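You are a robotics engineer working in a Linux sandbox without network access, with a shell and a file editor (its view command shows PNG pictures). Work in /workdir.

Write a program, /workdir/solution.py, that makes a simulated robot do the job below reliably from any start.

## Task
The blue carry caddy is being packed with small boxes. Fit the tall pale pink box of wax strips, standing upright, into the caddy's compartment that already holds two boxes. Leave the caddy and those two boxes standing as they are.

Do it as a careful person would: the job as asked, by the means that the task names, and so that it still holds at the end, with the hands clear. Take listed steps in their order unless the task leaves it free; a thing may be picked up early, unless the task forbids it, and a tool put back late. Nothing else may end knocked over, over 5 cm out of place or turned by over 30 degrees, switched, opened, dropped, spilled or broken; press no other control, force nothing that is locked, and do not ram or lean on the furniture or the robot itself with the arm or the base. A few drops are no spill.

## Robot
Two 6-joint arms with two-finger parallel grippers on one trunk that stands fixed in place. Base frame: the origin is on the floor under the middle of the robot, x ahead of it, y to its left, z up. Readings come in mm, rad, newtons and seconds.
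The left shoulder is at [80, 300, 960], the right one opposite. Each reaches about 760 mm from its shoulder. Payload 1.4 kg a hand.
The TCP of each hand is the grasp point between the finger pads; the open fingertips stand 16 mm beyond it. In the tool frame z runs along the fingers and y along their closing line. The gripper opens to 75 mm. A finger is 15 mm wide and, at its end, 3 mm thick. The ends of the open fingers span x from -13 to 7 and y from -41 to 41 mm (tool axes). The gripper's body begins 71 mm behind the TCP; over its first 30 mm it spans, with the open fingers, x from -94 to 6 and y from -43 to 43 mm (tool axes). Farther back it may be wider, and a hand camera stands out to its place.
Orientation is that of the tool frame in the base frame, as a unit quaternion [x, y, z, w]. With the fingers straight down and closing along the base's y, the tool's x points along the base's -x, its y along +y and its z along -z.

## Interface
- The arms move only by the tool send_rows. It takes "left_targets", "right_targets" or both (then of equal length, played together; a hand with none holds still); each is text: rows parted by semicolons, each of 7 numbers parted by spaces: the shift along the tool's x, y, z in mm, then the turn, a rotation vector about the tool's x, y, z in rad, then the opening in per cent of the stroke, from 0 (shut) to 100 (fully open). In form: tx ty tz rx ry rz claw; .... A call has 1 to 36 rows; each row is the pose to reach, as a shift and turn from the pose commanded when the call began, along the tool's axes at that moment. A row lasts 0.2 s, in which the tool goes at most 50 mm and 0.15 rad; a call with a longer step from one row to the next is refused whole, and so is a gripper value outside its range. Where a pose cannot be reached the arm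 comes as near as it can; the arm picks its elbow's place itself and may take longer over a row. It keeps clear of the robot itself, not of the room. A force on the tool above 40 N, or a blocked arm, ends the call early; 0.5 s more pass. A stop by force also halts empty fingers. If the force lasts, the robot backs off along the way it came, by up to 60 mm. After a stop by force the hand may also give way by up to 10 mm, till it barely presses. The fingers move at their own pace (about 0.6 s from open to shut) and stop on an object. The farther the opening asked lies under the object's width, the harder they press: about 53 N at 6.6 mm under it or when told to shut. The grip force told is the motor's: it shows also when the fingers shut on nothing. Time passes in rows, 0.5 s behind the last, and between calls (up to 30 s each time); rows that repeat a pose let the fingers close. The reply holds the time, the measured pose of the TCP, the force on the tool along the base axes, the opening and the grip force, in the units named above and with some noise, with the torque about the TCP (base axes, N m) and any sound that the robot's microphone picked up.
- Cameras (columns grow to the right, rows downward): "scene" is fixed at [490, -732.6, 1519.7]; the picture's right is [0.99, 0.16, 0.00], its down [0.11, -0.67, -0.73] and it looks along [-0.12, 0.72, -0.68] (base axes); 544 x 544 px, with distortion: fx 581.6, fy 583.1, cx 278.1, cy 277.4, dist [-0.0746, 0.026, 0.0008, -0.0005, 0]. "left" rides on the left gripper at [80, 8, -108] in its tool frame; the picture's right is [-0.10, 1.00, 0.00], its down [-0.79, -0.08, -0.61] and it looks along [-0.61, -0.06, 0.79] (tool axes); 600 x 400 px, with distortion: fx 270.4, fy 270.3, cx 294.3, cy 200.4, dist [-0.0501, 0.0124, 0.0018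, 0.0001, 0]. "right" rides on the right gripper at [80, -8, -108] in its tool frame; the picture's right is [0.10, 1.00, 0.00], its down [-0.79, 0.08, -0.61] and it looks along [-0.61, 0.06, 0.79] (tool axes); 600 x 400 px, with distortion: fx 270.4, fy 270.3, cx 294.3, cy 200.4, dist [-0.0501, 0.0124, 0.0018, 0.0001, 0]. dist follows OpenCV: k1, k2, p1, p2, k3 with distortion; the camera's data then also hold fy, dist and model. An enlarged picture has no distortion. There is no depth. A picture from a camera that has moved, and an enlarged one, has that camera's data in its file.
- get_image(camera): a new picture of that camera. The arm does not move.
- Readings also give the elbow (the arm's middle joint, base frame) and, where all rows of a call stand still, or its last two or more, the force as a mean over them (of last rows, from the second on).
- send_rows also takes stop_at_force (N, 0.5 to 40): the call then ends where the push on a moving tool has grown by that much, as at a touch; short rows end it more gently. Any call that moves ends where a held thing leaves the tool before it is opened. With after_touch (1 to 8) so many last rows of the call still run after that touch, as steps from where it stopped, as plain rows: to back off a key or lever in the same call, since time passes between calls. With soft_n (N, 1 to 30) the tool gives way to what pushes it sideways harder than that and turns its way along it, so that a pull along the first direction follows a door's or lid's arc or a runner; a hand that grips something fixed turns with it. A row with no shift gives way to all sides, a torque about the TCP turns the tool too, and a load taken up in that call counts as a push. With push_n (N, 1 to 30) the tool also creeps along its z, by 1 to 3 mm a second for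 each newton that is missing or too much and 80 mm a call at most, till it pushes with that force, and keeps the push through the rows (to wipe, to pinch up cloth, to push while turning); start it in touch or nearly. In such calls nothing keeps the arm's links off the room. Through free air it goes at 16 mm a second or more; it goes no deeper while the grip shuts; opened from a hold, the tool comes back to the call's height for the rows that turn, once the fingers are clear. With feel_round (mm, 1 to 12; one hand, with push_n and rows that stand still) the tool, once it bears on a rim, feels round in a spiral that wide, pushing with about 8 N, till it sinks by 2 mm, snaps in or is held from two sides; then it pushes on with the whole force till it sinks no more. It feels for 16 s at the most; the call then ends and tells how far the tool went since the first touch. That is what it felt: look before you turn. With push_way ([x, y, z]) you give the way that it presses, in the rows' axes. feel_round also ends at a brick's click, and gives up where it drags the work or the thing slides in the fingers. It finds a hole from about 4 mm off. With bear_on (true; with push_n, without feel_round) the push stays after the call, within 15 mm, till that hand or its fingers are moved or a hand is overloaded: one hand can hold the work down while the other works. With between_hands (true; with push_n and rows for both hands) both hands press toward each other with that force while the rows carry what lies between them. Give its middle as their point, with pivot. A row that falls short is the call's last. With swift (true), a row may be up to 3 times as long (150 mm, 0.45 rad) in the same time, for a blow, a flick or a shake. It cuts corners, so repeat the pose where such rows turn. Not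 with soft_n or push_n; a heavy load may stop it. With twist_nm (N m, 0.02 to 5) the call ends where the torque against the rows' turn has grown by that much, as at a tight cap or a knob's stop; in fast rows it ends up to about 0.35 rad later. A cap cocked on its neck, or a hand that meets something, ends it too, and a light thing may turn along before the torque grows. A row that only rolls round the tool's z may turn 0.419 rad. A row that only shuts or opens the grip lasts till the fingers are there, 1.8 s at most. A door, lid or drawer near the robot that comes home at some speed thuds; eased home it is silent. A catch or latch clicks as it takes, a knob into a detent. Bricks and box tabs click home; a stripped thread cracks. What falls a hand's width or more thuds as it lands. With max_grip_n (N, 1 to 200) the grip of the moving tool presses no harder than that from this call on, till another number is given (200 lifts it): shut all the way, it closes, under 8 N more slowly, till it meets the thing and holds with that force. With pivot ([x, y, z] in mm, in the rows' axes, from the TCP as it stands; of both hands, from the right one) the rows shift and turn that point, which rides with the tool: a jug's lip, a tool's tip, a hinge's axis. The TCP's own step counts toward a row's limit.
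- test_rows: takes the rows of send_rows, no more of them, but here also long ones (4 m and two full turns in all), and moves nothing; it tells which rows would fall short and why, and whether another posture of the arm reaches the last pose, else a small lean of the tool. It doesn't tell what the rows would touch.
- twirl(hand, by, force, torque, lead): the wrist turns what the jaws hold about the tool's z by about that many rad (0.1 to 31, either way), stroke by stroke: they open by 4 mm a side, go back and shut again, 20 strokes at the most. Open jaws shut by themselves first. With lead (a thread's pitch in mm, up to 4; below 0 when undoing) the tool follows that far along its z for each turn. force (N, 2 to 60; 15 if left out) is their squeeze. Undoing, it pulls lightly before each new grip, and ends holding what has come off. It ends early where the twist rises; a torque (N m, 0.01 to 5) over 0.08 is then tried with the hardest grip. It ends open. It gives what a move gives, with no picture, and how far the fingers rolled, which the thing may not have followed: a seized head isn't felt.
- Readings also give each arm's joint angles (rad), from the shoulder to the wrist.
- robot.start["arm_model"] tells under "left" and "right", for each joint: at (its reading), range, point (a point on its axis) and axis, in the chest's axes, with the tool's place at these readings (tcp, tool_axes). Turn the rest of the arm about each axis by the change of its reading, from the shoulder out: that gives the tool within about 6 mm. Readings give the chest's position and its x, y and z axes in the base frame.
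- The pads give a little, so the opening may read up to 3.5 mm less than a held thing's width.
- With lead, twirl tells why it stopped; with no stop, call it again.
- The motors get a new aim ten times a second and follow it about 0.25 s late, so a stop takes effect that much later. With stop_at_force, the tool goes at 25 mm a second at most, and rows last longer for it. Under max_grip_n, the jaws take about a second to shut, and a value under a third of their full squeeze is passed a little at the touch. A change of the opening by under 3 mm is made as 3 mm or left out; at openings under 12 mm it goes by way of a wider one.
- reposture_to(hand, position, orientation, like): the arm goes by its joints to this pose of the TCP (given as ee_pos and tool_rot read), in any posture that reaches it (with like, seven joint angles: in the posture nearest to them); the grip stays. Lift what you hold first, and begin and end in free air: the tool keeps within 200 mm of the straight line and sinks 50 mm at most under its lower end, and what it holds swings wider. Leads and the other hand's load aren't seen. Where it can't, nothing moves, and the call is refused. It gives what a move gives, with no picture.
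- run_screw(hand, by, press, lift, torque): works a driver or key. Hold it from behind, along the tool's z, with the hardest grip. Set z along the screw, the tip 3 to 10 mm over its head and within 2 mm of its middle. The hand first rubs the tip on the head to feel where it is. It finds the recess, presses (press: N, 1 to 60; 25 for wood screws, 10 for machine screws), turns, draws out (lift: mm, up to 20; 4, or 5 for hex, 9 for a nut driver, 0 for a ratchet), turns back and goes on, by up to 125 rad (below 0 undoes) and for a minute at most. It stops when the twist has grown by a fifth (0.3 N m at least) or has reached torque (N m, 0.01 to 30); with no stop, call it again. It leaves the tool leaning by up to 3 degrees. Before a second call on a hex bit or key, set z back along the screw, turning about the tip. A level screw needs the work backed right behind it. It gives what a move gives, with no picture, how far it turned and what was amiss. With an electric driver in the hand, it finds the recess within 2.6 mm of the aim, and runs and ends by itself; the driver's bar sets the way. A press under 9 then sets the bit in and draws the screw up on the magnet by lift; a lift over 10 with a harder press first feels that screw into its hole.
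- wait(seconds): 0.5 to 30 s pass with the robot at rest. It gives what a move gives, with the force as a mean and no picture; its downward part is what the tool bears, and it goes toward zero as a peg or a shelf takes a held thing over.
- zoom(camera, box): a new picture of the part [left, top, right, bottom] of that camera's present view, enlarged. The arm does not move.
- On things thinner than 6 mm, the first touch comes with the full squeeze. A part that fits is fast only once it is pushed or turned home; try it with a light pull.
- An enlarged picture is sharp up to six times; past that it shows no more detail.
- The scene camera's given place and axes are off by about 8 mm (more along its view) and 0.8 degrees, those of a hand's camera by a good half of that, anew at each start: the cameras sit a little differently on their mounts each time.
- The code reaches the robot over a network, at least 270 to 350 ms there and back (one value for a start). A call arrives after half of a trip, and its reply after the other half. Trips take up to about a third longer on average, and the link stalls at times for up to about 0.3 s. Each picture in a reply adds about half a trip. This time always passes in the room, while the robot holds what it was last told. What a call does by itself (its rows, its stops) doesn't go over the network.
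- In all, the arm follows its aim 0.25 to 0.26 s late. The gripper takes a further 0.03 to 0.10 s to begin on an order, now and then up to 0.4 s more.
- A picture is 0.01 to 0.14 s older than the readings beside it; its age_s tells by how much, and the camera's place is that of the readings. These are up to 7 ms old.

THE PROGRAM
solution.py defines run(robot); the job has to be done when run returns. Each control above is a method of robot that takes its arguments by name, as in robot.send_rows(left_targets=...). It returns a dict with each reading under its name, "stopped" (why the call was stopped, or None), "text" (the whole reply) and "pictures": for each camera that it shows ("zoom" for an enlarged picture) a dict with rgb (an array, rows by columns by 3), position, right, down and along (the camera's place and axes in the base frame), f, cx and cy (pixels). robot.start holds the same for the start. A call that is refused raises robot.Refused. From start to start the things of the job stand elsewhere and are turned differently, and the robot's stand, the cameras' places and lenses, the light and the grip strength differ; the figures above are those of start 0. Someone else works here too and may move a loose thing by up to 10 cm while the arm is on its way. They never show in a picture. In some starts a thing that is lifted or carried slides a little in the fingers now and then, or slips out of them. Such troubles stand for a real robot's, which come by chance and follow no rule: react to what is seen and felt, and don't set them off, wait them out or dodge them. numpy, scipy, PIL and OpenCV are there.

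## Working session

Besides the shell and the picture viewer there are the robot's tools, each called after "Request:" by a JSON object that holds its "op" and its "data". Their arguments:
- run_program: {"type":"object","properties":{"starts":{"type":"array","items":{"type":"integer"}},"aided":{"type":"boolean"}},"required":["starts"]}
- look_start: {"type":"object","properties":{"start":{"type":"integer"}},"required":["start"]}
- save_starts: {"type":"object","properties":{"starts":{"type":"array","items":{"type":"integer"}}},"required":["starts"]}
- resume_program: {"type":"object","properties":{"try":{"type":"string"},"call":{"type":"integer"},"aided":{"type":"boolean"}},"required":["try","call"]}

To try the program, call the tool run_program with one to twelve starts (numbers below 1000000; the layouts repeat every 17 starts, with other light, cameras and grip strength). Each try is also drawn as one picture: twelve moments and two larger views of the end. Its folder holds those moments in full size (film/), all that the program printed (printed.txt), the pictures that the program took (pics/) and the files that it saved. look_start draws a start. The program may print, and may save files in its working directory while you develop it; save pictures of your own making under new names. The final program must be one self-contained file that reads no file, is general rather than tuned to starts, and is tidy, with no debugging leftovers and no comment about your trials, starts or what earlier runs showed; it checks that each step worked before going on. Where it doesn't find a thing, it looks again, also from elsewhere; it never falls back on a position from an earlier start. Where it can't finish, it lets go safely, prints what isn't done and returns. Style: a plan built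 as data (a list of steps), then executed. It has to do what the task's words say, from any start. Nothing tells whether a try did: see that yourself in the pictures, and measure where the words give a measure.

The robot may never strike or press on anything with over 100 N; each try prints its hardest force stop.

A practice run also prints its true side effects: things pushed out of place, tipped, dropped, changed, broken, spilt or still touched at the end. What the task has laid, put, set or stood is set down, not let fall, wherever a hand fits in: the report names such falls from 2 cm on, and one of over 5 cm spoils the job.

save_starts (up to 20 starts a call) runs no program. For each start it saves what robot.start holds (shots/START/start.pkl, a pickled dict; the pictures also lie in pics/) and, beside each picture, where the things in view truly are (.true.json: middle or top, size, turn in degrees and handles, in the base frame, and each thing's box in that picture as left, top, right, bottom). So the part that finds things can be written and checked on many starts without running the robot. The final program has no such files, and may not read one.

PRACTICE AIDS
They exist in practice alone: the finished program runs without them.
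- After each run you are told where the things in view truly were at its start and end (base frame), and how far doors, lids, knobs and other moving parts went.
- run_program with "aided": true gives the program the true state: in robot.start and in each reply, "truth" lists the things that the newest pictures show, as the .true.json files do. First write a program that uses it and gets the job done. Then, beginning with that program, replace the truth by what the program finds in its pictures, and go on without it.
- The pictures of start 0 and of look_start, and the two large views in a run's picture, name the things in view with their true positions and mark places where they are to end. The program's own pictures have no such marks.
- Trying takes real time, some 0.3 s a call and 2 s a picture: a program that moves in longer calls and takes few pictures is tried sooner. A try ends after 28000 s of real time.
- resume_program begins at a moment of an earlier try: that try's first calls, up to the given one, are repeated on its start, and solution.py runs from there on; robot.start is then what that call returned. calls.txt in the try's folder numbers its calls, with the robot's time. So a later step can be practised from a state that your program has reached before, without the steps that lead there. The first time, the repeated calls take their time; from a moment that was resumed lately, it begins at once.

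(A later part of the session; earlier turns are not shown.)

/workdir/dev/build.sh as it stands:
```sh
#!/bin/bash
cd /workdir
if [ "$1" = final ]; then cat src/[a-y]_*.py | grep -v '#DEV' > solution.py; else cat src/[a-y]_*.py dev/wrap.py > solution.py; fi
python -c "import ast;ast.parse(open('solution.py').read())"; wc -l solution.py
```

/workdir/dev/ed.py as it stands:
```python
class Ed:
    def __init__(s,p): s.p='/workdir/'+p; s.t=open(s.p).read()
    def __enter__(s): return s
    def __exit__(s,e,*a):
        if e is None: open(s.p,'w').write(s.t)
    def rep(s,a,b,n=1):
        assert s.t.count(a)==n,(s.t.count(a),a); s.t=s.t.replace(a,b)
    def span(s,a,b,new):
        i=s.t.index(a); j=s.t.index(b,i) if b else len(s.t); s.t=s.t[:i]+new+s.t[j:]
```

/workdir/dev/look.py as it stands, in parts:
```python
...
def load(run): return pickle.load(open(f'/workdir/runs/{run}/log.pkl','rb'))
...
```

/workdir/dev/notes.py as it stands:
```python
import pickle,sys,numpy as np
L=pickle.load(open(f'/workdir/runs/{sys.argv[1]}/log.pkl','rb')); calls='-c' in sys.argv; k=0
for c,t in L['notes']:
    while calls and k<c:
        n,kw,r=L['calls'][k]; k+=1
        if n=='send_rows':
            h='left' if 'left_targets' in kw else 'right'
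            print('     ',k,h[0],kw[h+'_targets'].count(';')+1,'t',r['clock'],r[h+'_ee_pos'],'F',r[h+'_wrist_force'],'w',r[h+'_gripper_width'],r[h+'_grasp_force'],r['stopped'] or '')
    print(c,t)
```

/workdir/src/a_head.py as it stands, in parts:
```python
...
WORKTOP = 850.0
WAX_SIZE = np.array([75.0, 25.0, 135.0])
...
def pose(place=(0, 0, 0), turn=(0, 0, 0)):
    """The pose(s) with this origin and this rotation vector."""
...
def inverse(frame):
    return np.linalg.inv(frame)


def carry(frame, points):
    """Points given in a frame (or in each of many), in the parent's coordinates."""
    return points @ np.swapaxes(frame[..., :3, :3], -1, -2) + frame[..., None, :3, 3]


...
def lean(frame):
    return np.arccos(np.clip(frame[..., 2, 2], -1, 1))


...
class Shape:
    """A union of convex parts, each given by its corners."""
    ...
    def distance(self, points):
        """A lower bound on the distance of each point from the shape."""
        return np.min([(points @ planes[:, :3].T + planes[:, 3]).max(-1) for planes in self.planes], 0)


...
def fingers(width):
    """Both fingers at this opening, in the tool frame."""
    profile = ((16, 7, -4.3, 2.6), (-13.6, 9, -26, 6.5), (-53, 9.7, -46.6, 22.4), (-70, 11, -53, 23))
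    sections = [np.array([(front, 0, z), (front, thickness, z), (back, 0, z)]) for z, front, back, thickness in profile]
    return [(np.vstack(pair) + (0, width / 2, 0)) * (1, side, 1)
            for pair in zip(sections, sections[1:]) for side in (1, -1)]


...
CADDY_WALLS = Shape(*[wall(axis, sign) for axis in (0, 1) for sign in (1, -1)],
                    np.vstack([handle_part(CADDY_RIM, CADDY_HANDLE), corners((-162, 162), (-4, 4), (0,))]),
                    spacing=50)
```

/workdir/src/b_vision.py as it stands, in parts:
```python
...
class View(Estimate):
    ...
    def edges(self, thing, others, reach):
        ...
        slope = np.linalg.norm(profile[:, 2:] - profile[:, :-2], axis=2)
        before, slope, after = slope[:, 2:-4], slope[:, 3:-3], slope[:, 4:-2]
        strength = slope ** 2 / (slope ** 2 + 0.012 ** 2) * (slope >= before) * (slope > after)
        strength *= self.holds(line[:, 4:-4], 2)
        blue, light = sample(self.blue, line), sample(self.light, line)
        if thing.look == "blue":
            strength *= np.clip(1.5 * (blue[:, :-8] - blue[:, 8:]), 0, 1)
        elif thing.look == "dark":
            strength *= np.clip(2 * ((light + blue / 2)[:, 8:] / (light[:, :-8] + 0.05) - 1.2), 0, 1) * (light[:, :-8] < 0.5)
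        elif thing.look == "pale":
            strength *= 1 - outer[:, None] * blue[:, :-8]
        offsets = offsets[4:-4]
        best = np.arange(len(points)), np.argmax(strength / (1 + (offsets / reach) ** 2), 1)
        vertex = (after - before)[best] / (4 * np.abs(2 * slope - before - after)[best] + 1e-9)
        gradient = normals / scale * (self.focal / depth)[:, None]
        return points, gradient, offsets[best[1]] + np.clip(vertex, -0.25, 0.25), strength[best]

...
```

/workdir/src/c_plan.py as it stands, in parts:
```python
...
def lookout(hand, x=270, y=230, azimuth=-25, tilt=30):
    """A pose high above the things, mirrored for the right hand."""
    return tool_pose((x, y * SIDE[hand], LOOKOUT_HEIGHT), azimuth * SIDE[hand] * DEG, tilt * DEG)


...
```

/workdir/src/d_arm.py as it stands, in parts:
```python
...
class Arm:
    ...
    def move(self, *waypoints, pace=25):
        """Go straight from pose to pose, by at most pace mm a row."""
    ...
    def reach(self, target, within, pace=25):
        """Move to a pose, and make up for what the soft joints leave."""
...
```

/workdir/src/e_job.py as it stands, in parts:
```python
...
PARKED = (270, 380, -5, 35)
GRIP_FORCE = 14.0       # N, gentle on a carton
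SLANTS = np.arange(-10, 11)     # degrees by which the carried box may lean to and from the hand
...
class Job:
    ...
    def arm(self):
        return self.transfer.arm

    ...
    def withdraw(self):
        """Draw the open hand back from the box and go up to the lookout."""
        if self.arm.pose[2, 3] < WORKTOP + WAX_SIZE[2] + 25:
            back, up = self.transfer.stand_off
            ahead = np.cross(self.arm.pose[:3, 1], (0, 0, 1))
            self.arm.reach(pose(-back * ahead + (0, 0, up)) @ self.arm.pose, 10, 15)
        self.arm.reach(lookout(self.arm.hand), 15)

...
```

```bash
cd /workdir/dev; ls; cat slips.py; ls /workdir; ls /workdir/tries 2>/dev/null | tail -5
```

```text
a1.py
acc.py
build.sh
core.py
ed.py
lib.py
look.py
mont.py
moved.py
notes.py
reach.py
shape.py
slips.py
src_010
src_011
summ.py
t1.py
t10.py
t11.py
t12.py
t13.py
t14.py
t15.py
t16.py
t2.py
t3.py
t4.py
t5.py
t6.py
t7.py
t8.py
t9.py
trk.py
trk2.py
wrap.py
# true box position relative to the read TCP while the grip is shut
import pickle,sys,glob,numpy as np
from scipy.spatial.transform import Rotation as R
for d in sorted(glob.glob(f'/workdir/runs/{sys.argv[1]}*'),key=lambda s:int(s.split('start')[1])):
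    L=pickle.load(open(d+'/log.pkl','rb')); out=[]; last=None
    for k,(n,kw,r) in enumerate(L['calls']):
        if n!='send_rows': continue
        h='left' if 'left_targets' in kw else 'right'
        t=[t for t in r.get('truth') or [] if t['name']=='wax strips box']
        if not t or not (r[h+'_grasp_force']>5): last=None; continue
        t=t[0]; M=R.from_quat(r[h+'_tool_rot']).as_matrix(); p=M.T@(np.array(t['centre'])-r[h+'_ee_pos'])
        if last is None or np.abs(p-last).max()>3.5: out.append('%s%d:(%.0f,%.0f)t%d z%d'%('| ' if last is None else '',k+1,p[0],p[2],t['tilt'],t['centre'][2])); last=p
    print(d.split('/')[-1],' '.join(out))
dev
pics
runs
shots
solution.py
src
start0
```

```bash
cd /workdir/dev; cat > t17.py <<'E'
import pickle,sys,numpy as np
L=pickle.load(open(f'/workdir/runs/{sys.argv[1]}/log.pkl','rb'))
names={s['call']:s['name'] for s in L['snaps']}
last=None
for k,(n,kw,r) in enumerate(L['calls']):
    t=[t for t in r.get('truth') or [] if 'caddy' in t['name']]
    if not t: continue
    t=t[0]
    cur=(tuple(np.round(t['centre'],0)), t.get('yaw',t.get('turn')))
    if cur!=last: print(k+1,n,names.get(k+1,''),cur, [ (h,r[h+'_ee_pos']) for h in ('left','right') if h+'_ee_pos' in r and h+'_targets' in kw]); last=cur
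E
python t17.py 014_start63; python t17.py 014_start69; python notes.py 014_start63 | tail -52
```

```text
1 send_rows  ((np.float64(593.0), np.float64(-120.0), np.float64(955.0)), -90.0) [('left', [267.0, 233.3, 1088.9])]
45 send_rows  ((np.float64(592.0), np.float64(-120.0), np.float64(955.0)), -90.0) [('right', [455.4, -143.4, 1030.1])]
129 -- go before the box cpu 37.5
131 scene (0.92 234) (0.68 273) [-0.   0.1  0.1  0.1  0.  -0. ]
131 sight box 0.24 (0.96 97) (0.87 379) [ 1.1 -1.5 -0.  -0.   0.   0.3] [-2.4 -0.8 -1.  -1.8  0.9  0.4]
131 -- sight the box cpu 38.9
132 -- come closer cpu 38.9
134 scene (0.92 211) (0.68 273) [-0.  -0.  -0.1  0.   0.   0. ]
134 sight box 0.27 (0.88 59) (0.84 344) [ 0.  -1.2  0.   0.   0.  -0.5] [ 0.2  2.4 -1.5  0.3  0.3  0.1]
134 -- sight the box from close by cpu 40.3
135 -- straddle the box cpu 40.3
137 scene (0.96 191) (0.68 273) [ 0.   0.1 -0.1  0.   0.   0. ]
137 sight box 0.31 (0.88 74) (0.74 247) [-0.  -0.2  0.   0.  -0.   0. ] [-0.   0.4 -1.3  0.4 -0.2 -0.1]
137 -- sight the box between the fingers cpu 41.7
137 -- centre on the box cpu 41.7
138 -- grip the box cpu 41.7
140 scene (0.95 175) (0.68 273) [ 0.  -0.2  0.1  0.   0.   0. ]
140 load (0.81 53) [-0.8  0.   0.7  0.  -0.2  0. ] [ 0.21  0.   34.26] [-1.4  0.1  0.6  0.   3.2 -0. ] -0.29
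140 caddy (0.74 252) [ 0.2 -0.1 -0.  -0.  -0.  -0.1] [-0.5  0.9  1.1 -0.   0.2 -0.2]
140 -- check the grip cpu 42.1
140 bring 0 0.50 0.50
141 -- lift the box cpu 42.1
143 scene (0.91 177) (0.67 273) [-0.3 -0.  -0.   0.  -0.   0. ]
143 load (0.85 53) [ 1.9  0.  -1.2  0.   0.4  0. ] [ 1.87  0.   35.47] [-0.7 -0.3  0.3  0.4  1.4  0.3] 0.12
143 caddy (0.91 164) [-0.1  1.3  0.  -0.   0.  -0.1] [ 1.6 -0.6 -1.9 -0.1 -0.4  0. ]
143 -- keep hold of the box cpu 42.5
143 bring 0 0.50 0.50
144 -- carry it before the caddy cpu 42.6
146 scene (0.93 127) (0.66 238) [-0.1  0.2 -0.5  0.  -0.   0. ]
146 load (0.93 53) [ 0.7  0.  -0.5  0.  -0.   0. ] [ 2.68  0.   35.92] [-0.   0.3 -0.1 -0.3  0.9 -0.2] 0.09
146 caddy (0.91 144) [ 0.1 -1.1  0.  -0.   0.  -0.1] [-0.  -1.3 -5.3  2.6 -0.7 -0.3]
146 -- sight the caddy cpu 43.0
146 bring 0 0.50 0.50
147 -- carry it over the gap cpu 43.0
149 scene (0.94 154) (0.62 198) [-0.2 -0.3  0.7  0.1 -0.1  0. ]
149 load (0.90 53) [-0.2  0.   0.1  0.   0.5  0. ] [ 2.22  0.   35.82] [-0.4 -0.4 -0.   0.5  1.6  0.3] 0.61
149 caddy (0.85 105) [ 1.2  2.3 -0.  -0.   0.   0.3] [ 0.5  0.6 -0.8  0.1 -0.1 -0.3]
149 -- sight the gap cpu 43.4
149 bring 0 0.50 0.50
149 -- centre it over the gap cpu 43.4
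149 bring 0 0.50 0.50
151 -- lower it halfway cpu 43.4
153 scene (0.96 151) (0.57 198) [ 0.4  0.  -0.7 -0.   0.  -0. ]
153 load (0.97 53) [ 0.2  0.   0.   0.  -0.8  0. ] [ 2.78  0.   35.95] [ 0.8 -0.1 -0.5  0.3  0.1  0.2] -0.23
153 caddy (0.83 118) [-1.8 -0.5  0.  -0.  -0.  -0.1] [-0.6 -0.1  0.3  0.6  1.   0.3]
153 -- sight it in the gap cpu 43.8
153 bring 0 0.50 0.50
155 -- lower the box cpu 43.8
157 down [ 3.8 -3.7 -3.4 -1.1 -1.   0.2]
157 -- set it down cpu 43.8
158 -- let go cpu 43.8
160 -- withdraw cpu 43.9
165 inspect 0.88 142 [ 3.4 -2.9 -0.   0.4 -0.6  0.7]
165 -- check the result cpu 44.0Traceback (most recent call last):
  File "/workdir/dev/t17.py", line 9, in <module>
    cur=(tuple(np.round(t['centre'],0)), t.get('yaw',t.get('turn')))
                        ~^^^^^^^^^^
KeyError: 'centre'
```

```bash
cd /workdir/dev; sed -i "s/if 'caddy' in t\['name'\]\]/if 'caddy' in t['name'] and 'centre' in t]/" t17.py; python t17.py 014_start63; python notes.py 014_start69 | sed -n '/lower it half/,$p'; cat /workdir/runs/014_start63/printed.txt; cat /workdir/runs/014_start63/calls.txt | sed -n '150,165p' | cut -c1-200
```

```text
1 send_rows  ((np.float64(614.0), np.float64(-70.0), np.float64(955.0)), -90.0) [('left', [267.9, 232.5, 1088.8])]
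159 send_rows  ((np.float64(611.0), np.float64(-69.0), np.float64(955.0)), -91.0) [('left', [488.0, -40.7, 1042.0])]
37 -- lower it halfway cpu 11.6
39 scene (0.00 0) (0.95 172) [-0.2 -0.   0.2 -0.  -0.  -0. ]
39 load (0.93 63) [-0.2  0.   0.2  0.  -1.6  0. ] [-1.74  0.   33.08] [-0.1  0.   0.  -0.1  0.1 -0. ] -0.92
39 caddy (0.85 105) [-0.5  0.2 -0.   0.   0.   0. ] [ 1.1  0.1  1.2 -0.5  0.1 -0.3]
39 -- sight it in the gap cpu 12.0
39 bring 0 0.50 0.50
41 -- lower the box cpu 12.0
43 down [ 4.2  1.9 -6.2  0.3 -1.3  0.1]
43 -- set it down cpu 12.1
44 -- let go cpu 12.1
46 -- withdraw cpu 12.1
49 inspect 0.67 150 [ 4.1  3.1  1.2 -0.2 -2.7  0.5]
49 -- check the result cpu 12.2
Could not keep hold of the box: the box has slid too far in the fingers.
Could not keep hold of the box: the box has slid too far in the fingers.
Could not keep hold of the box: the box has slid too far in the fingers.
Done: the box of wax strips stands between the two boxes in the caddy.
150 269.9 s send_rows
151 271.4 s send_rows
152 271.7 s get_image
153 272.2 s get_image
154 275.1 s send_rows
155 276.5 s send_rows
156 278.6 s send_rows
157 280.6 s send_rows
158 282.1 s send_rows
159 284.9 s send_rows
160 289.0 s send_rows
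161 291.3 s send_rows
162 293.6 s send_rows
163 296.6 s send_rows
164 297.0 s get_image
165 300.2 s send_rows
```

```bash
cd /workdir/dev; cat > t18.py <<'E'
import pickle,sys,numpy as np
sys.path.insert(0,'/workdir'); import solution as S
np.set_printoptions(suppress=True,precision=1,linewidth=200)
import glob
for d in sorted(glob.glob(f'/workdir/runs/{sys.argv[1]}*'),key=lambda s:int(s.split('start')[1])):
    L=pickle.load(open(d+'/log.pkl','rb'))
    sn=[s for s in L['snaps'] if s['name']=='set it down'][-1]
    h=sn['hand']; off=sn['arms'][h]['offset']
    out=[]
    for k in range(sn['call']-3,sn['call']+2):
        n,kw,r=L['calls'][k]
        P=S.pose(r[h+'_ee_pos'],S.Rotation.from_quat(r[h+'_tool_rot']).as_rotvec())@off
        H=S.Shape(*S.fingers(r[h+'_gripper_width']),S.PALM,S.WRIST,S.CAMERA_STICK,spacing=5)
        dist=S.CADDY_WALLS.distance(S.carry(S.inverse(sn['caddy'])@P,H.skeleton))
        out.append('z%.0f c%.0f F%s'%(P[2,3],dist.min(),np.round(r[h+'_wrist_force']).astype(int)))
        if k==sn['call']: P0=P; where=H.skeleton[np.argmin(dist)]
    print(d.split('/')[-1],h,'tilt %.0f az %.0f'%(180-S.lean(P0)/S.DEG,np.degrees(np.arctan2(P0[1,2],P0[0,2]))),where,' | '.join(out))
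E
python t18.py 014; python t18.py 013
```

```text
014_start59 right tilt 48 az 0 [  9.9 -54.8 -55.8] z963 c20 F[1 0 3] | z947 c11 F[0 0 2] | z946 c11 F[-6 -1  2] | z945 c10 F[-1 -1  2] | z1017 c36 F[ 0 -1 -2]
014_start60 left tilt 54 az -30 [ 57.5  22.  -92. ] z984 c19 F[-1  2 -1] | z972 c14 F[ 2 -2  0] | z968 c10 F[ 2 -3  3] | z968 c11 F[-1  0 -1] | z1049 c69 F[ 3 -4  2]
014_start61 left tilt 52 az -1 [  9.6  51.7 -45.6] z979 c30 F[ 4 -5  1] | z967 c23 F[ 3 -4  1] | z967 c22 F[ 3 -6  4] | z965 c21 F[ 2 -4  2] | z1037 c57 F[ 0  1 -2]
014_start62 left tilt 57 az -30 [  9.6 -51.6 -45.6] z969 c11 F[0 1 0] | z953 c4 F[-1  1  2] | z950 c3 F[ 2 -3  3] | z948 c1 F[0 1 2] | z1023 c43 F[ 2 -2 -1]
014_start63 left tilt 66 az -31 [ 32.5  22.  -92. ] z969 c4 F[ 2 -2  0] | z954 c-1 F[-1  0  2] | z954 c-3 F[ 1 -1  4] | z953 c-3 F[-2  1  2] | z1026 c48 F[ 3 -3  0]
014_start64 right tilt 68 az -1 [ 27.5  22.  -92. ] z979 c17 F[ 0 -1  1] | z965 c11 F[-2  0  1] | z965 c9 F[0 1 3] | z961 c7 F[-1  0  3] | z1040 c62 F[ 3 -1 -1]
014_start65 left tilt 56 az -1 [ 10.3  54.3 -61.5] z951 c10 F[ 2 -3  0] | z945 c6 F[ 1 -3  2] | z945 c6 F[ 0 -3  4] | z945 c6 F[ 0 -1  1] | z1012 c32 F[ 1  1 -3]
014_start66 right tilt 59 az 1 [ 10.8 -55.1 -67.2] z959 c15 F[0 0 2] | z950 c8 F[1 1 3] | z949 c9 F[0 1 4] | z949 c8 F[0 0 2] | z1020 c40 F[5 2 0]
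014_start67 left tilt 57 az -21 [  9.7 -53.6 -50.5] z963 c15 F[ 2 -2  0] | z952 c8 F[0 0 0] | z952 c7 F[-1  0  4] | z949 c4 F[-1  0  2] | z1019 c40 F[ 1  1 -2]
014_start68 right tilt 56 az 0 [ 10.3 -54.5 -61.5] z963 c20 F[-1 -1  2] | z948 c10 F[1 0 3] | z947 c10 F[0 0 4] | z948 c10 F[0 1 0] | z1020 c40 F[3 0 0]
014_start69 right tilt 50 az 21 [  9.7  53.2 -50.5] z967 c21 F[0 0 2] | z950 c10 F[1 0 0] | z948 c10 F[ 0 -1  3] | z946 c6 F[0 0 2] | z1025 c44 F[3 2 0]
014_start70 right tilt 48 az 0 [ 10.3 -54.9 -61.5] z954 c18 F[0 0 1] | z947 c15 F[0 0 4] | z947 c14 F[1 0 4] | z940 c11 F[0 0 1] | z1013 c32 F[ 0 -1 -2]
013_start34 right tilt 56 az 1 [ 10.8 -55.1 -67.2] z964 c19 F[-1  0  1] | z945 c7 F[0 0 2] | z945 c6 F[ 0 -1  2] | z942 c6 F[-1  0  1] | z1020 c40 F[3 1 1]
013_start44 left tilt 55 az -0 [ 10.3  55.  -61.5] z956 c12 F[ 0 -1  1] | z945 c7 F[ 1 -2  3] | z945 c5 F[ 1 -2  4] | z941 c3 F[-1  0  3] | z1009 c28 F[ 3 -3  0]
013_start50 left tilt 54 az -20 [  9.4 -47.7 -35.8] z978 c25 F[ 2 -2 -1] | z968 c19 F[ 3 -4  3] | z967 c17 F[ 2 -4  3] | z967 c16 F[ 3 -3  2] | z1041 c60 F[ 2  0 -3]
013_start52 right tilt 53 az 20 [  9.7  53.6 -50.5] z964 c17 F[0 0 2] | z955 c13 F[0 0 2] | z954 c9 F[0 0 4] | z947 c5 F[-1 -1  1] | z1026 c46 F[3 2 0]
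013_start57 right tilt 54 az 0 [ 10.3 -55.  -61.5] z960 c18 F[5 1 0] | z953 c14 F[2 0 1] | z950 c12 F[0 1 3] | z949 c11 F[-1 -1  2] | z1026 c45 F[4 0 1]
013_start58 right tilt 61 az -1 [ 42.5  22.  -92. ] z983 c23 F[ 6  2 -1] | z972 c18 F[3 1 0] | z969 c15 F[4 2 2] | z969 c15 F[ 0  0 -1] | z1046 c67 F[5 2 0]
```

```bash
cd /workdir/dev; python - <<'E'
from ed import Ed
with Ed('src/e_job.py') as e:
    e.rep('''        """Draw the open hand back from the box and go up to the lookout."""
        if self.arm.pose[2, 3] < WORKTOP + WAX_SIZE[2] + 25:
            back, up = self.transfer.stand_off
            ahead = np.cross(self.arm.pose[:3, 1], (0, 0, 1))
            self.arm.reach(pose(-back * ahead + (0, 0, up)) @ self.arm.pose, 10, 15)
''','''        """Raise the open hand off the rim, draw it back from the box and go up to the lookout."""
        start = self.arm.pose
        if start[2, 3] < WORKTOP + WAX_SIZE[2] + 25:
            back, up = self.transfer.stand_off
            ahead = np.cross(start[:3, 1], (0, 0, 1))
            self.arm.move(pose((0, 0, 15)) @ start, pace=10)
            self.arm.reach(pose(-back * ahead + (0, 0, up)) @ start, 10, 15)
''')
    e.rep('GRIP_FORCE = 14.0 ','GRIP_FORCE = 28.0 ')
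with Ed('src/b_vision.py') as e:
    e.rep('''            strength *= np.clip(2 * ((light + blue / 2)[:, 8:] / (light[:, :-8] + 0.05) - 1.2), 0, 1) * (light[:, :-8] < 0.5)
''','''            contrast = (light + blue / 2)[:, 8:] / (light[:, :-8] + 0.05)
            strength *= np.clip(2 * (contrast - 1.2), 0, 1) * (light[:, :-8] < 0.5)
''')
E
./build.sh
```

```text
1117 solution.py
```

Request:
{"op": "run_program", "data": {"starts": [63,60], "aided": true}}

```text
start 63: the program ran to its end; ended at 102 s after 53 calls; force stops 0; side effects: none; picture: runs/015_start63/film.png
truly, at the start (base frame, mm): wax strips box middle [406.0, 157.0, 917.0], turned -44.0 degrees; caddy top [555.0, -70.0, 854.0], turned -90.0 degrees; tumble dryer start button middle [362.0, -265.0, 760.0], slid to -0.0 (shut 0.0, open 2.0); washing machine start button middle [382.0, 375.0, 760.0], slid to -0.0 (shut 0.0, open 2.0); tumble dryer water tank middle [436.0, 178.0, 768.0], slid to 0.0 (shut 0.0, open 200.0); tumble dryer power button middle [362.0, -160.0, 760.0], slid to -0.0 (shut 0.0, open 2.0); cotton buds box middle [555.0, -180.0, 896.0], turned -90.0 degrees; washing machine power button middle [382.0, 480.0, 760.0], slid to -0.0 (shut 0.0, open 2.0); spray bottle middle [570.0, 500.0, 985.0], turned -90.0 degrees; contact lenses box middle [667.0, 210.0, 875.0], turned -90.0 degrees; cotton buds box middle [555.0, 40.0, 896.0], turned -90.0 degrees; carry caddy middle [614.0, -70.0, 955.0], turned -90.0 degrees; tumble dryer program dial middle [354.0, -5.0, 776.0], turned to 0.0 degrees (shut 0.0, open 315.0); spray bottle trigger middle [570.0, 537.0, 1075.0], turned to -0.0 degrees (shut 0.0, open 20.0); washing machine program dial middle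 [374.0, 635.0, 776.0], turned to 0.0 degrees (shut 0.0, open 315.0)
truly, at the end (base frame, mm): wax strips box middle [563.0, -80.0, 921.0], turned -28.0 degrees; caddy top [554.0, -72.0, 854.0], turned -90.0 degrees; spray bottle trigger middle [570.0, 537.0, 1075.0], turned to -0.0 degrees (shut 0.0, open 20.0); tumble dryer start button middle [362.0, -265.0, 760.0], slid to -0.0 (shut 0.0, open 2.0); cotton buds box middle [555.0, -181.0, 896.0], turned -90.0 degrees; tumble dryer power button middle [362.0, -160.0, 760.0], slid to -0.0 (shut 0.0, open 2.0); washing machine start button middle [382.0, 375.0, 760.0], slid to -0.0 (shut 0.0, open 2.0); spray bottle middle [570.0, 500.0, 985.0], turned -90.0 degrees; washing machine power button middle [382.0, 480.0, 760.0], slid to -0.0 (shut 0.0, open 2.0); tumble dryer program dial middle [354.0, -5.0, 776.0], turned to 0.0 degrees (shut 0.0, open 315.0); carry caddy middle [613.0, -71.0, 955.0], turned -90.0 degrees; tumble dryer water tank middle [436.0, 178.0, 768.0], slid to 0.0 (shut 0.0, open 200.0); washing machine program dial middle [374.0, 635.0, 776.0], turned to 0.0 degrees (shut 0.0, open 315.0); cotton buds box middle [554.0, 39.0, 896.0], turned -90.0 degrees
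truly, parts that move: tumble dryer start button slides from 0 (shut) to 2 (open) mm: -0 at the start, -0 to -0 on the way, -0 at the end; washing machine start button slides from 0 (shut) to 2 (open) mm: -0 at the start, -0 to -0 on the way, -0 at the end; tumble dryer water tank slides from 0 (shut) to 200 (open) mm: 0 at the start, 0 to 0 on the way, 0 at the end; tumble dryer power button slides from 0 (shut) to 2 (open) mm: -0 at the start, -0 to -0 on the way, -0 at the end; washing machine power button slides from 0 (shut) to 2 (open) mm: -0 at the start, -0 to -0 on the way, -0 at the end; tumble dryer program dial turns from 0 (shut) to 315 (open) degrees: 0 at the start, 0 to 0 on the way, 0 at the end; spray bottle trigger turns from 0 (shut) to 20 (open) degrees: -0 at the start, -0 to -0 on the way, -0 at the end; washing machine program dial turns from 0 (shut) to 315 (open) degrees: 0 at the start, 0 to 0 on the way, 0 at the end
Done: the box of wax strips stands between the two boxes in the caddy.

start 60: the program ran to its end; ended at 100 s after 53 calls; force stops 0; side effects: none; picture: runs/015_start60/film.png
truly, at the start (base frame, mm): wax strips box middle [435.0, 218.0, 917.0], turned -148.0 degrees; washing machine start button middle [332.0, 325.0, 760.0], slid to -0.0 (shut 0.0, open 2.0); tumble dryer start button middle [312.0, -315.0, 760.0], slid to -0.0 (shut 0.0, open 2.0); washing machine power button middle [332.0, 430.0, 760.0], slid to -0.0 (shut 0.0, open 2.0); cotton buds box middle [447.0, -230.0, 896.0], turned -90.0 degrees; tumble dryer water tank middle [386.0, 128.0, 768.0], slid to 0.0 (shut 0.0, open 200.0); tumble dryer power button middle [312.0, -210.0, 760.0], slid to -0.0 (shut 0.0, open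 2.0); spray bottle middle [520.0, 450.0, 985.0], turned -90.0 degrees; contact lenses box middle [559.0, 160.0, 875.0], turned -90.0 degrees; carry caddy middle [506.0, -120.0, 955.0], turned -90.0 degrees; cotton buds box middle [447.0, -10.0, 896.0], turned -90.0 degrees
truly, at the end (base frame, mm): wax strips box middle [453.0, -121.0, 921.0], turned 149.0 degrees; cotton buds box middle [448.0, -230.0, 896.0], turned -90.0 degrees; spray bottle trigger middle [520.0, 487.0, 1075.0], turned to -0.0 degrees (shut 0.0, open 20.0); spray bottle middle [520.0, 450.0, 985.0], turned -90.0 degrees; carry caddy middle [506.0, -120.0, 955.0], turned -90.0 degrees; washing machine power button middle [332.0, 430.0, 760.0], slid to -0.0 (shut 0.0, open 2.0); cotton buds box middle [448.0, -10.0, 896.0], turned -90.0 degrees; washing machine start button middle [332.0, 325.0, 760.0], slid to -0.0 (shut 0.0, open 2.0); tumble dryer program dial middle [304.0, -55.0, 776.0], turned to 0.0 degrees (shut 0.0, open 315.0); washing machine program dial middle [324.0, 585.0, 776.0], turned to 0.0 degrees (shut 0.0, open 315.0); contact lenses box middle [559.0, 160.0, 875.0], turned -90.0 degrees; tumble dryer water tank middle [386.0, 128.0, 768.0], slid to 0.0 (shut 0.0, open 200.0)
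truly, parts that move: washing machine start button slides from 0 (shut) to 2 (open) mm: -0 at the start, -0 to -0 on the way, -0 at the end; tumble dryer start button slides from 0 (shut) to 2 (open) mm: -0 at the start, -0 to -0 on the way, -0 at the end; washing machine power button slides from 0 (shut) to 2 (open) mm: -0 at the start, -0 to -0 on the way, -0 at the end; tumble dryer water tank slides from 0 (shut) to 200 (open) mm: 0 at the start, 0 to 0 on the way, 0 at the end; tumble dryer power button slides from 0 (shut) to 2 (open) mm: -0 at the start, -0 to -0 on the way, -0 at the end; tumble dryer program dial turns from 0 (shut) to 315 (open) degrees: 0 at the start, 0 to 0 on the way, 0 at the end; spray bottle trigger turns from 0 (shut) to 20 (open) degrees: -0 at the start, -0 to -0 on the way, -0 at the end; washing machine program dial turns from 0 (shut) to 315 (open) degrees: 0 at the start, 0 to 0 on the way, 0 at the end
Done: the box of wax strips stands between the two boxes in the caddy.
```

```bash
cd /workdir/dev; python slips.py 015; python t18.py 015; python t17.py 015_start63;  python t17.py 015_start60; python notes.py 015_start63 | sed -n '/lower it half/,$p'; cat ../runs/015_start63/calls.txt | tail -16
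```

```text
015_start60 | 26:(21,10)t0 z918 29:(25,12)t1 z1060 32:(32,22)t3 z1061
015_start63 | 26:(38,11)t0 z918 32:(42,16)t2 z1075
015_start60 left tilt 52 az -30 [ 57.5  22.  -92. ] z973 c15 F[ 4 -5  1] | z962 c10 F[ 2 -4  2] | z961 c9 F[ 3 -4  3] | z961 c9 F[0 1 0] | z964 c11 F[-2  2 -2]
015_start63 left tilt 63 az -31 [ 32.5  22.  -92. ] z959 c3 F[ 3 -3  2] | z953 c0 F[ 0 -1  2] | z954 c-2 F[0 0 3] | z950 c-2 F[-1  1  2] | z950 c-1 F[-7  6 -3]
1 send_rows  ((np.float64(614.0), np.float64(-70.0), np.float64(955.0)), -90.0) [('left', [267.9, 232.5, 1088.8])]
45 send_rows let go ((np.float64(613.0), np.float64(-71.0), np.float64(955.0)), -90.0) [('left', [558.6, -79.9, 964.6])]
1 send_rows  ((np.float64(506.0), np.float64(-120.0), np.float64(955.0)), -90.0) [('left', [268.0, 232.3, 1087.7])]
38 -- lower it halfway cpu 13.2
40 scene (0.97 145) (0.62 192) [ 0.3  0.  -0.3  0.   0.  -0. ]
40 load (0.95 53) [ 0.5  0.  -0.3  0.  -1.   0. ] [ 2.3   0.   33.85] [ 1.1  0.  -0.7  0.2  0.6  0.1] -0.23
40 caddy (0.83 103) [-2.  -0.5  0.  -0.  -0.  -0. ] [ 0.4 -0.2  0.5  0.8  0.8 -0. ]
40 -- sight it in the gap cpu 13.7
40 bring 0 0.50 0.50
41 -- lower the box cpu 13.7
44 down [ 5.4 -4.8 -1.9 -2.2 -2.5 -0.2]
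44 -- set it down cpu 13.8
45 -- let go cpu 13.8
48 -- withdraw cpu 13.8
53 inspect 0.89 146 [ 7.6 -7.4 -0.   0.2 -0.5  0.8]
53 -- check the result cpu 13.9
38 70.9 s send_rows
39 71.2 s get_image
40 71.8 s get_image
41 74.4 s send_rows
42 76.4 s send_rows
43 78.5 s send_rows
44 80.6 s send_rows
45 82.0 s send_rows
46 83.5 s send_rows
47 86.1 s send_rows
48 90.2 s send_rows
49 92.5 s send_rows
50 94.9 s send_rows
51 98.3 s send_rows
52 98.6 s get_image
53 101.9 s send_rows
```

```bash
cd /workdir/dev; for b in 009 010 011 012 013; do python slips.py $b 2>/dev/null | cut -c1-220; done; python - <<'E'
import pickle
for d in ('015_start63','014_start63','015_start60'):
    L=pickle.load(open(f'/workdir/runs/{d}/log.pkl','rb'))
    print(d,[(r.get('left_gripper_width'),r.get('left_grasp_force')) for n,kw,r in L['calls'][24:36] if n=='send_rows'])
E
```

```text
009_start23 | 21:(42,34)t0 z918 25:(36,36)t3 z1061
009_start24 | 22:(41,31)t0 z918 24:(62,46)t1 z1030 26:(69,32)t19 z1038 28:(82,26)t27 z1041 30:(74,23)t25 z1052 34:(71,8)t32 z1017 35:(89,16)t38 z1019 36:(73,13)t37 z1022 39:(68,34)t19 z1028 42:(73,37)t9 z928 | 64:(42,32)
009_start28 | 23:(2,24)t0 z918 | 48:(30,31)t0 z917 54:(33,31)t2 z1067 58:(32,32)t0 z986
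010_start34 
010_start35 | 21:(34,28)t1 z918 25:(29,28)t1 z1061
010_start36 | 21:(34,35)t1 z918 23:(51,52)t1 z1032 | 52:(33,33)t1 z918 56:(31,33)t0 z1064
010_start37 | 23:(17,22)t0 z918 27:(12,22)t1 z999 | 49:(38,27)t0 z918 53:(35,25)t3 z1057
010_start38 | 23:(34,17)t0 z918 25:(38,18)t0 z1049 27:(51,26)t2 z1045
010_start39 | 25:(26,20)t0 z918 | 51:(39,16)t1 z918
010_start40 | 23:(36,25)t0 z918 27:(30,26)t2 z1060
010_start41 | 22:(46,24)t0 z918 26:(45,26)t3 z1068
010_start42 | 23:(18,24)t0 z918 27:(18,21)t1 z1059
010_start43 | 23:(30,22)t0 z918 25:(51,42)t6 z1028 30:(55,47)t4 z926 | 54:(29,24)t0 z918 58:(37,31)t1 z1051 62:(40,33)t1 z973
010_start44 | 23:(15,25)t0 z917 | 47:(18,20)t1 z918 | 73:(20,19)t0 z918
010_start45 | 23:(3,21)t0 z918 | 48:(31,25)t0 z917 55:(34,24)t0 z1066 60:(35,24)t1 z939
011_start34 | 59:(15,18)t1 z918 63:(23,18)t8 z1061
011_start44 | 23:(15,24)t0 z918 | 49:(21,20)t0 z918 53:(21,23)t6 z1074
011_start46 | 39:(41,8)t0 z918 41:(45,12)t5 z1050 43:(48,16)t3 z1080 45:(58,19)t1 z1053 51:(54,21)t2 z981 53:(54,21)t1 z933
011_start47 | 23:(35,3)t0 z917 27:(33,2)t3 z1067
011_start48 | 23:(28,15)t0 z917 27:(28,22)t4 z1074 34:(28,23)t2 z949
011_start49 | 21:(33,22)t0 z918 25:(33,22)t1 z1065
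011_start50 | 24:(28,14)t0 z918 26:(52,36)t12 z1032 | 54:(28,13)t0 z918 | 74:(26,14)t0 z918 76:(48,27)t1 z1042 78:(52,31)t2 z1064 84:(48,26)t4 z1063 86:(50,31)t1 z935 | 107:(27,15)t0 z917 109:(34,20)t1 z1059 111:(38,24)t
011_start51 | 23:(18,19)t0 z918 27:(28,19)t6 z1061
011_start52 | 21:(27,19)t0 z918 25:(27,22)t2 z1065 29:(31,27)t1 z974
011_start53 | 21:(23,28)t1 z918 25:(21,29)t1 z1071
011_start54 | 23:(-0,24)t0 z918 29:(-4,24)t3 z937 | 50:(37,16)t0 z918 54:(35,16)t3 z1066
011_start56 | 23:(15,29)t0 z918 | 52:(36,14)t0 z917 63:(34,13)t1 z936
012_start34 | 26:(16,19)t0 z918 32:(31,24)t2 z1058
012_start44 | 26:(13,23)t0 z918 32:(17,23)t3 z948 | 60:(28,20)t0 z918 66:(29,23)t4 z1074
012_start46 | 26:(39,9)t1 z918 29:(62,34)t9 z1033 44:(63,30)t1 z918 | 65:(46,8)t0 z918 68:(50,12)t2 z1056 71:(56,18)t3 z1073
012_start50 | 29:(25,11)t1 z918 32:(43,30)t12 z1043 35:(47,34)t4 z1070 45:(48,35)t2 z926
013_start34 | 24:(13,16)t0 z918 30:(21,16)t7 z1063
013_start44 | 26:(14,26)t0 z918 32:(18,27)t4 z947 | 58:(20,20)t0 z918
013_start50 | 27:(28,13)t0 z918 33:(41,24)t4 z1057 39:(45,28)t2 z980 42:(45,30)t1 z924
013_start52 | 24:(27,21)t1 z918 30:(27,24)t2 z1063
013_start57 | 27:(31,15)t0 z918 33:(29,20)t3 z1074 45:(29,21)t2 z922
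013_start58 | 26:(42,9)t0 z918 29:(47,16)t3 z1054 38:(50,21)t1 z972
015_start63 [(24.1, 24.4), (24.1, 24.0), (24.1, 24.0), (24.1, 24.3)]
014_start63 [(24.4, 13.3), (24.4, 11.7), (24.4, 11.8)]
015_start60 [(24.1, 24.4), (24.1, 24.5), (24.1, 24.7), (24.1, 25.0)]
```

```bash
cd /workdir/dev; python - <<'E'
from ed import Ed
with Ed('src/e_job.py') as e:
    e.rep('self.arm.move(pose((0, 0, 15)) @ start, pace=10)','self.arm.move(pose((0, 0, 28)) @ start, pace=10)')
E
./build.sh
```

```text
1117 solution.py
```

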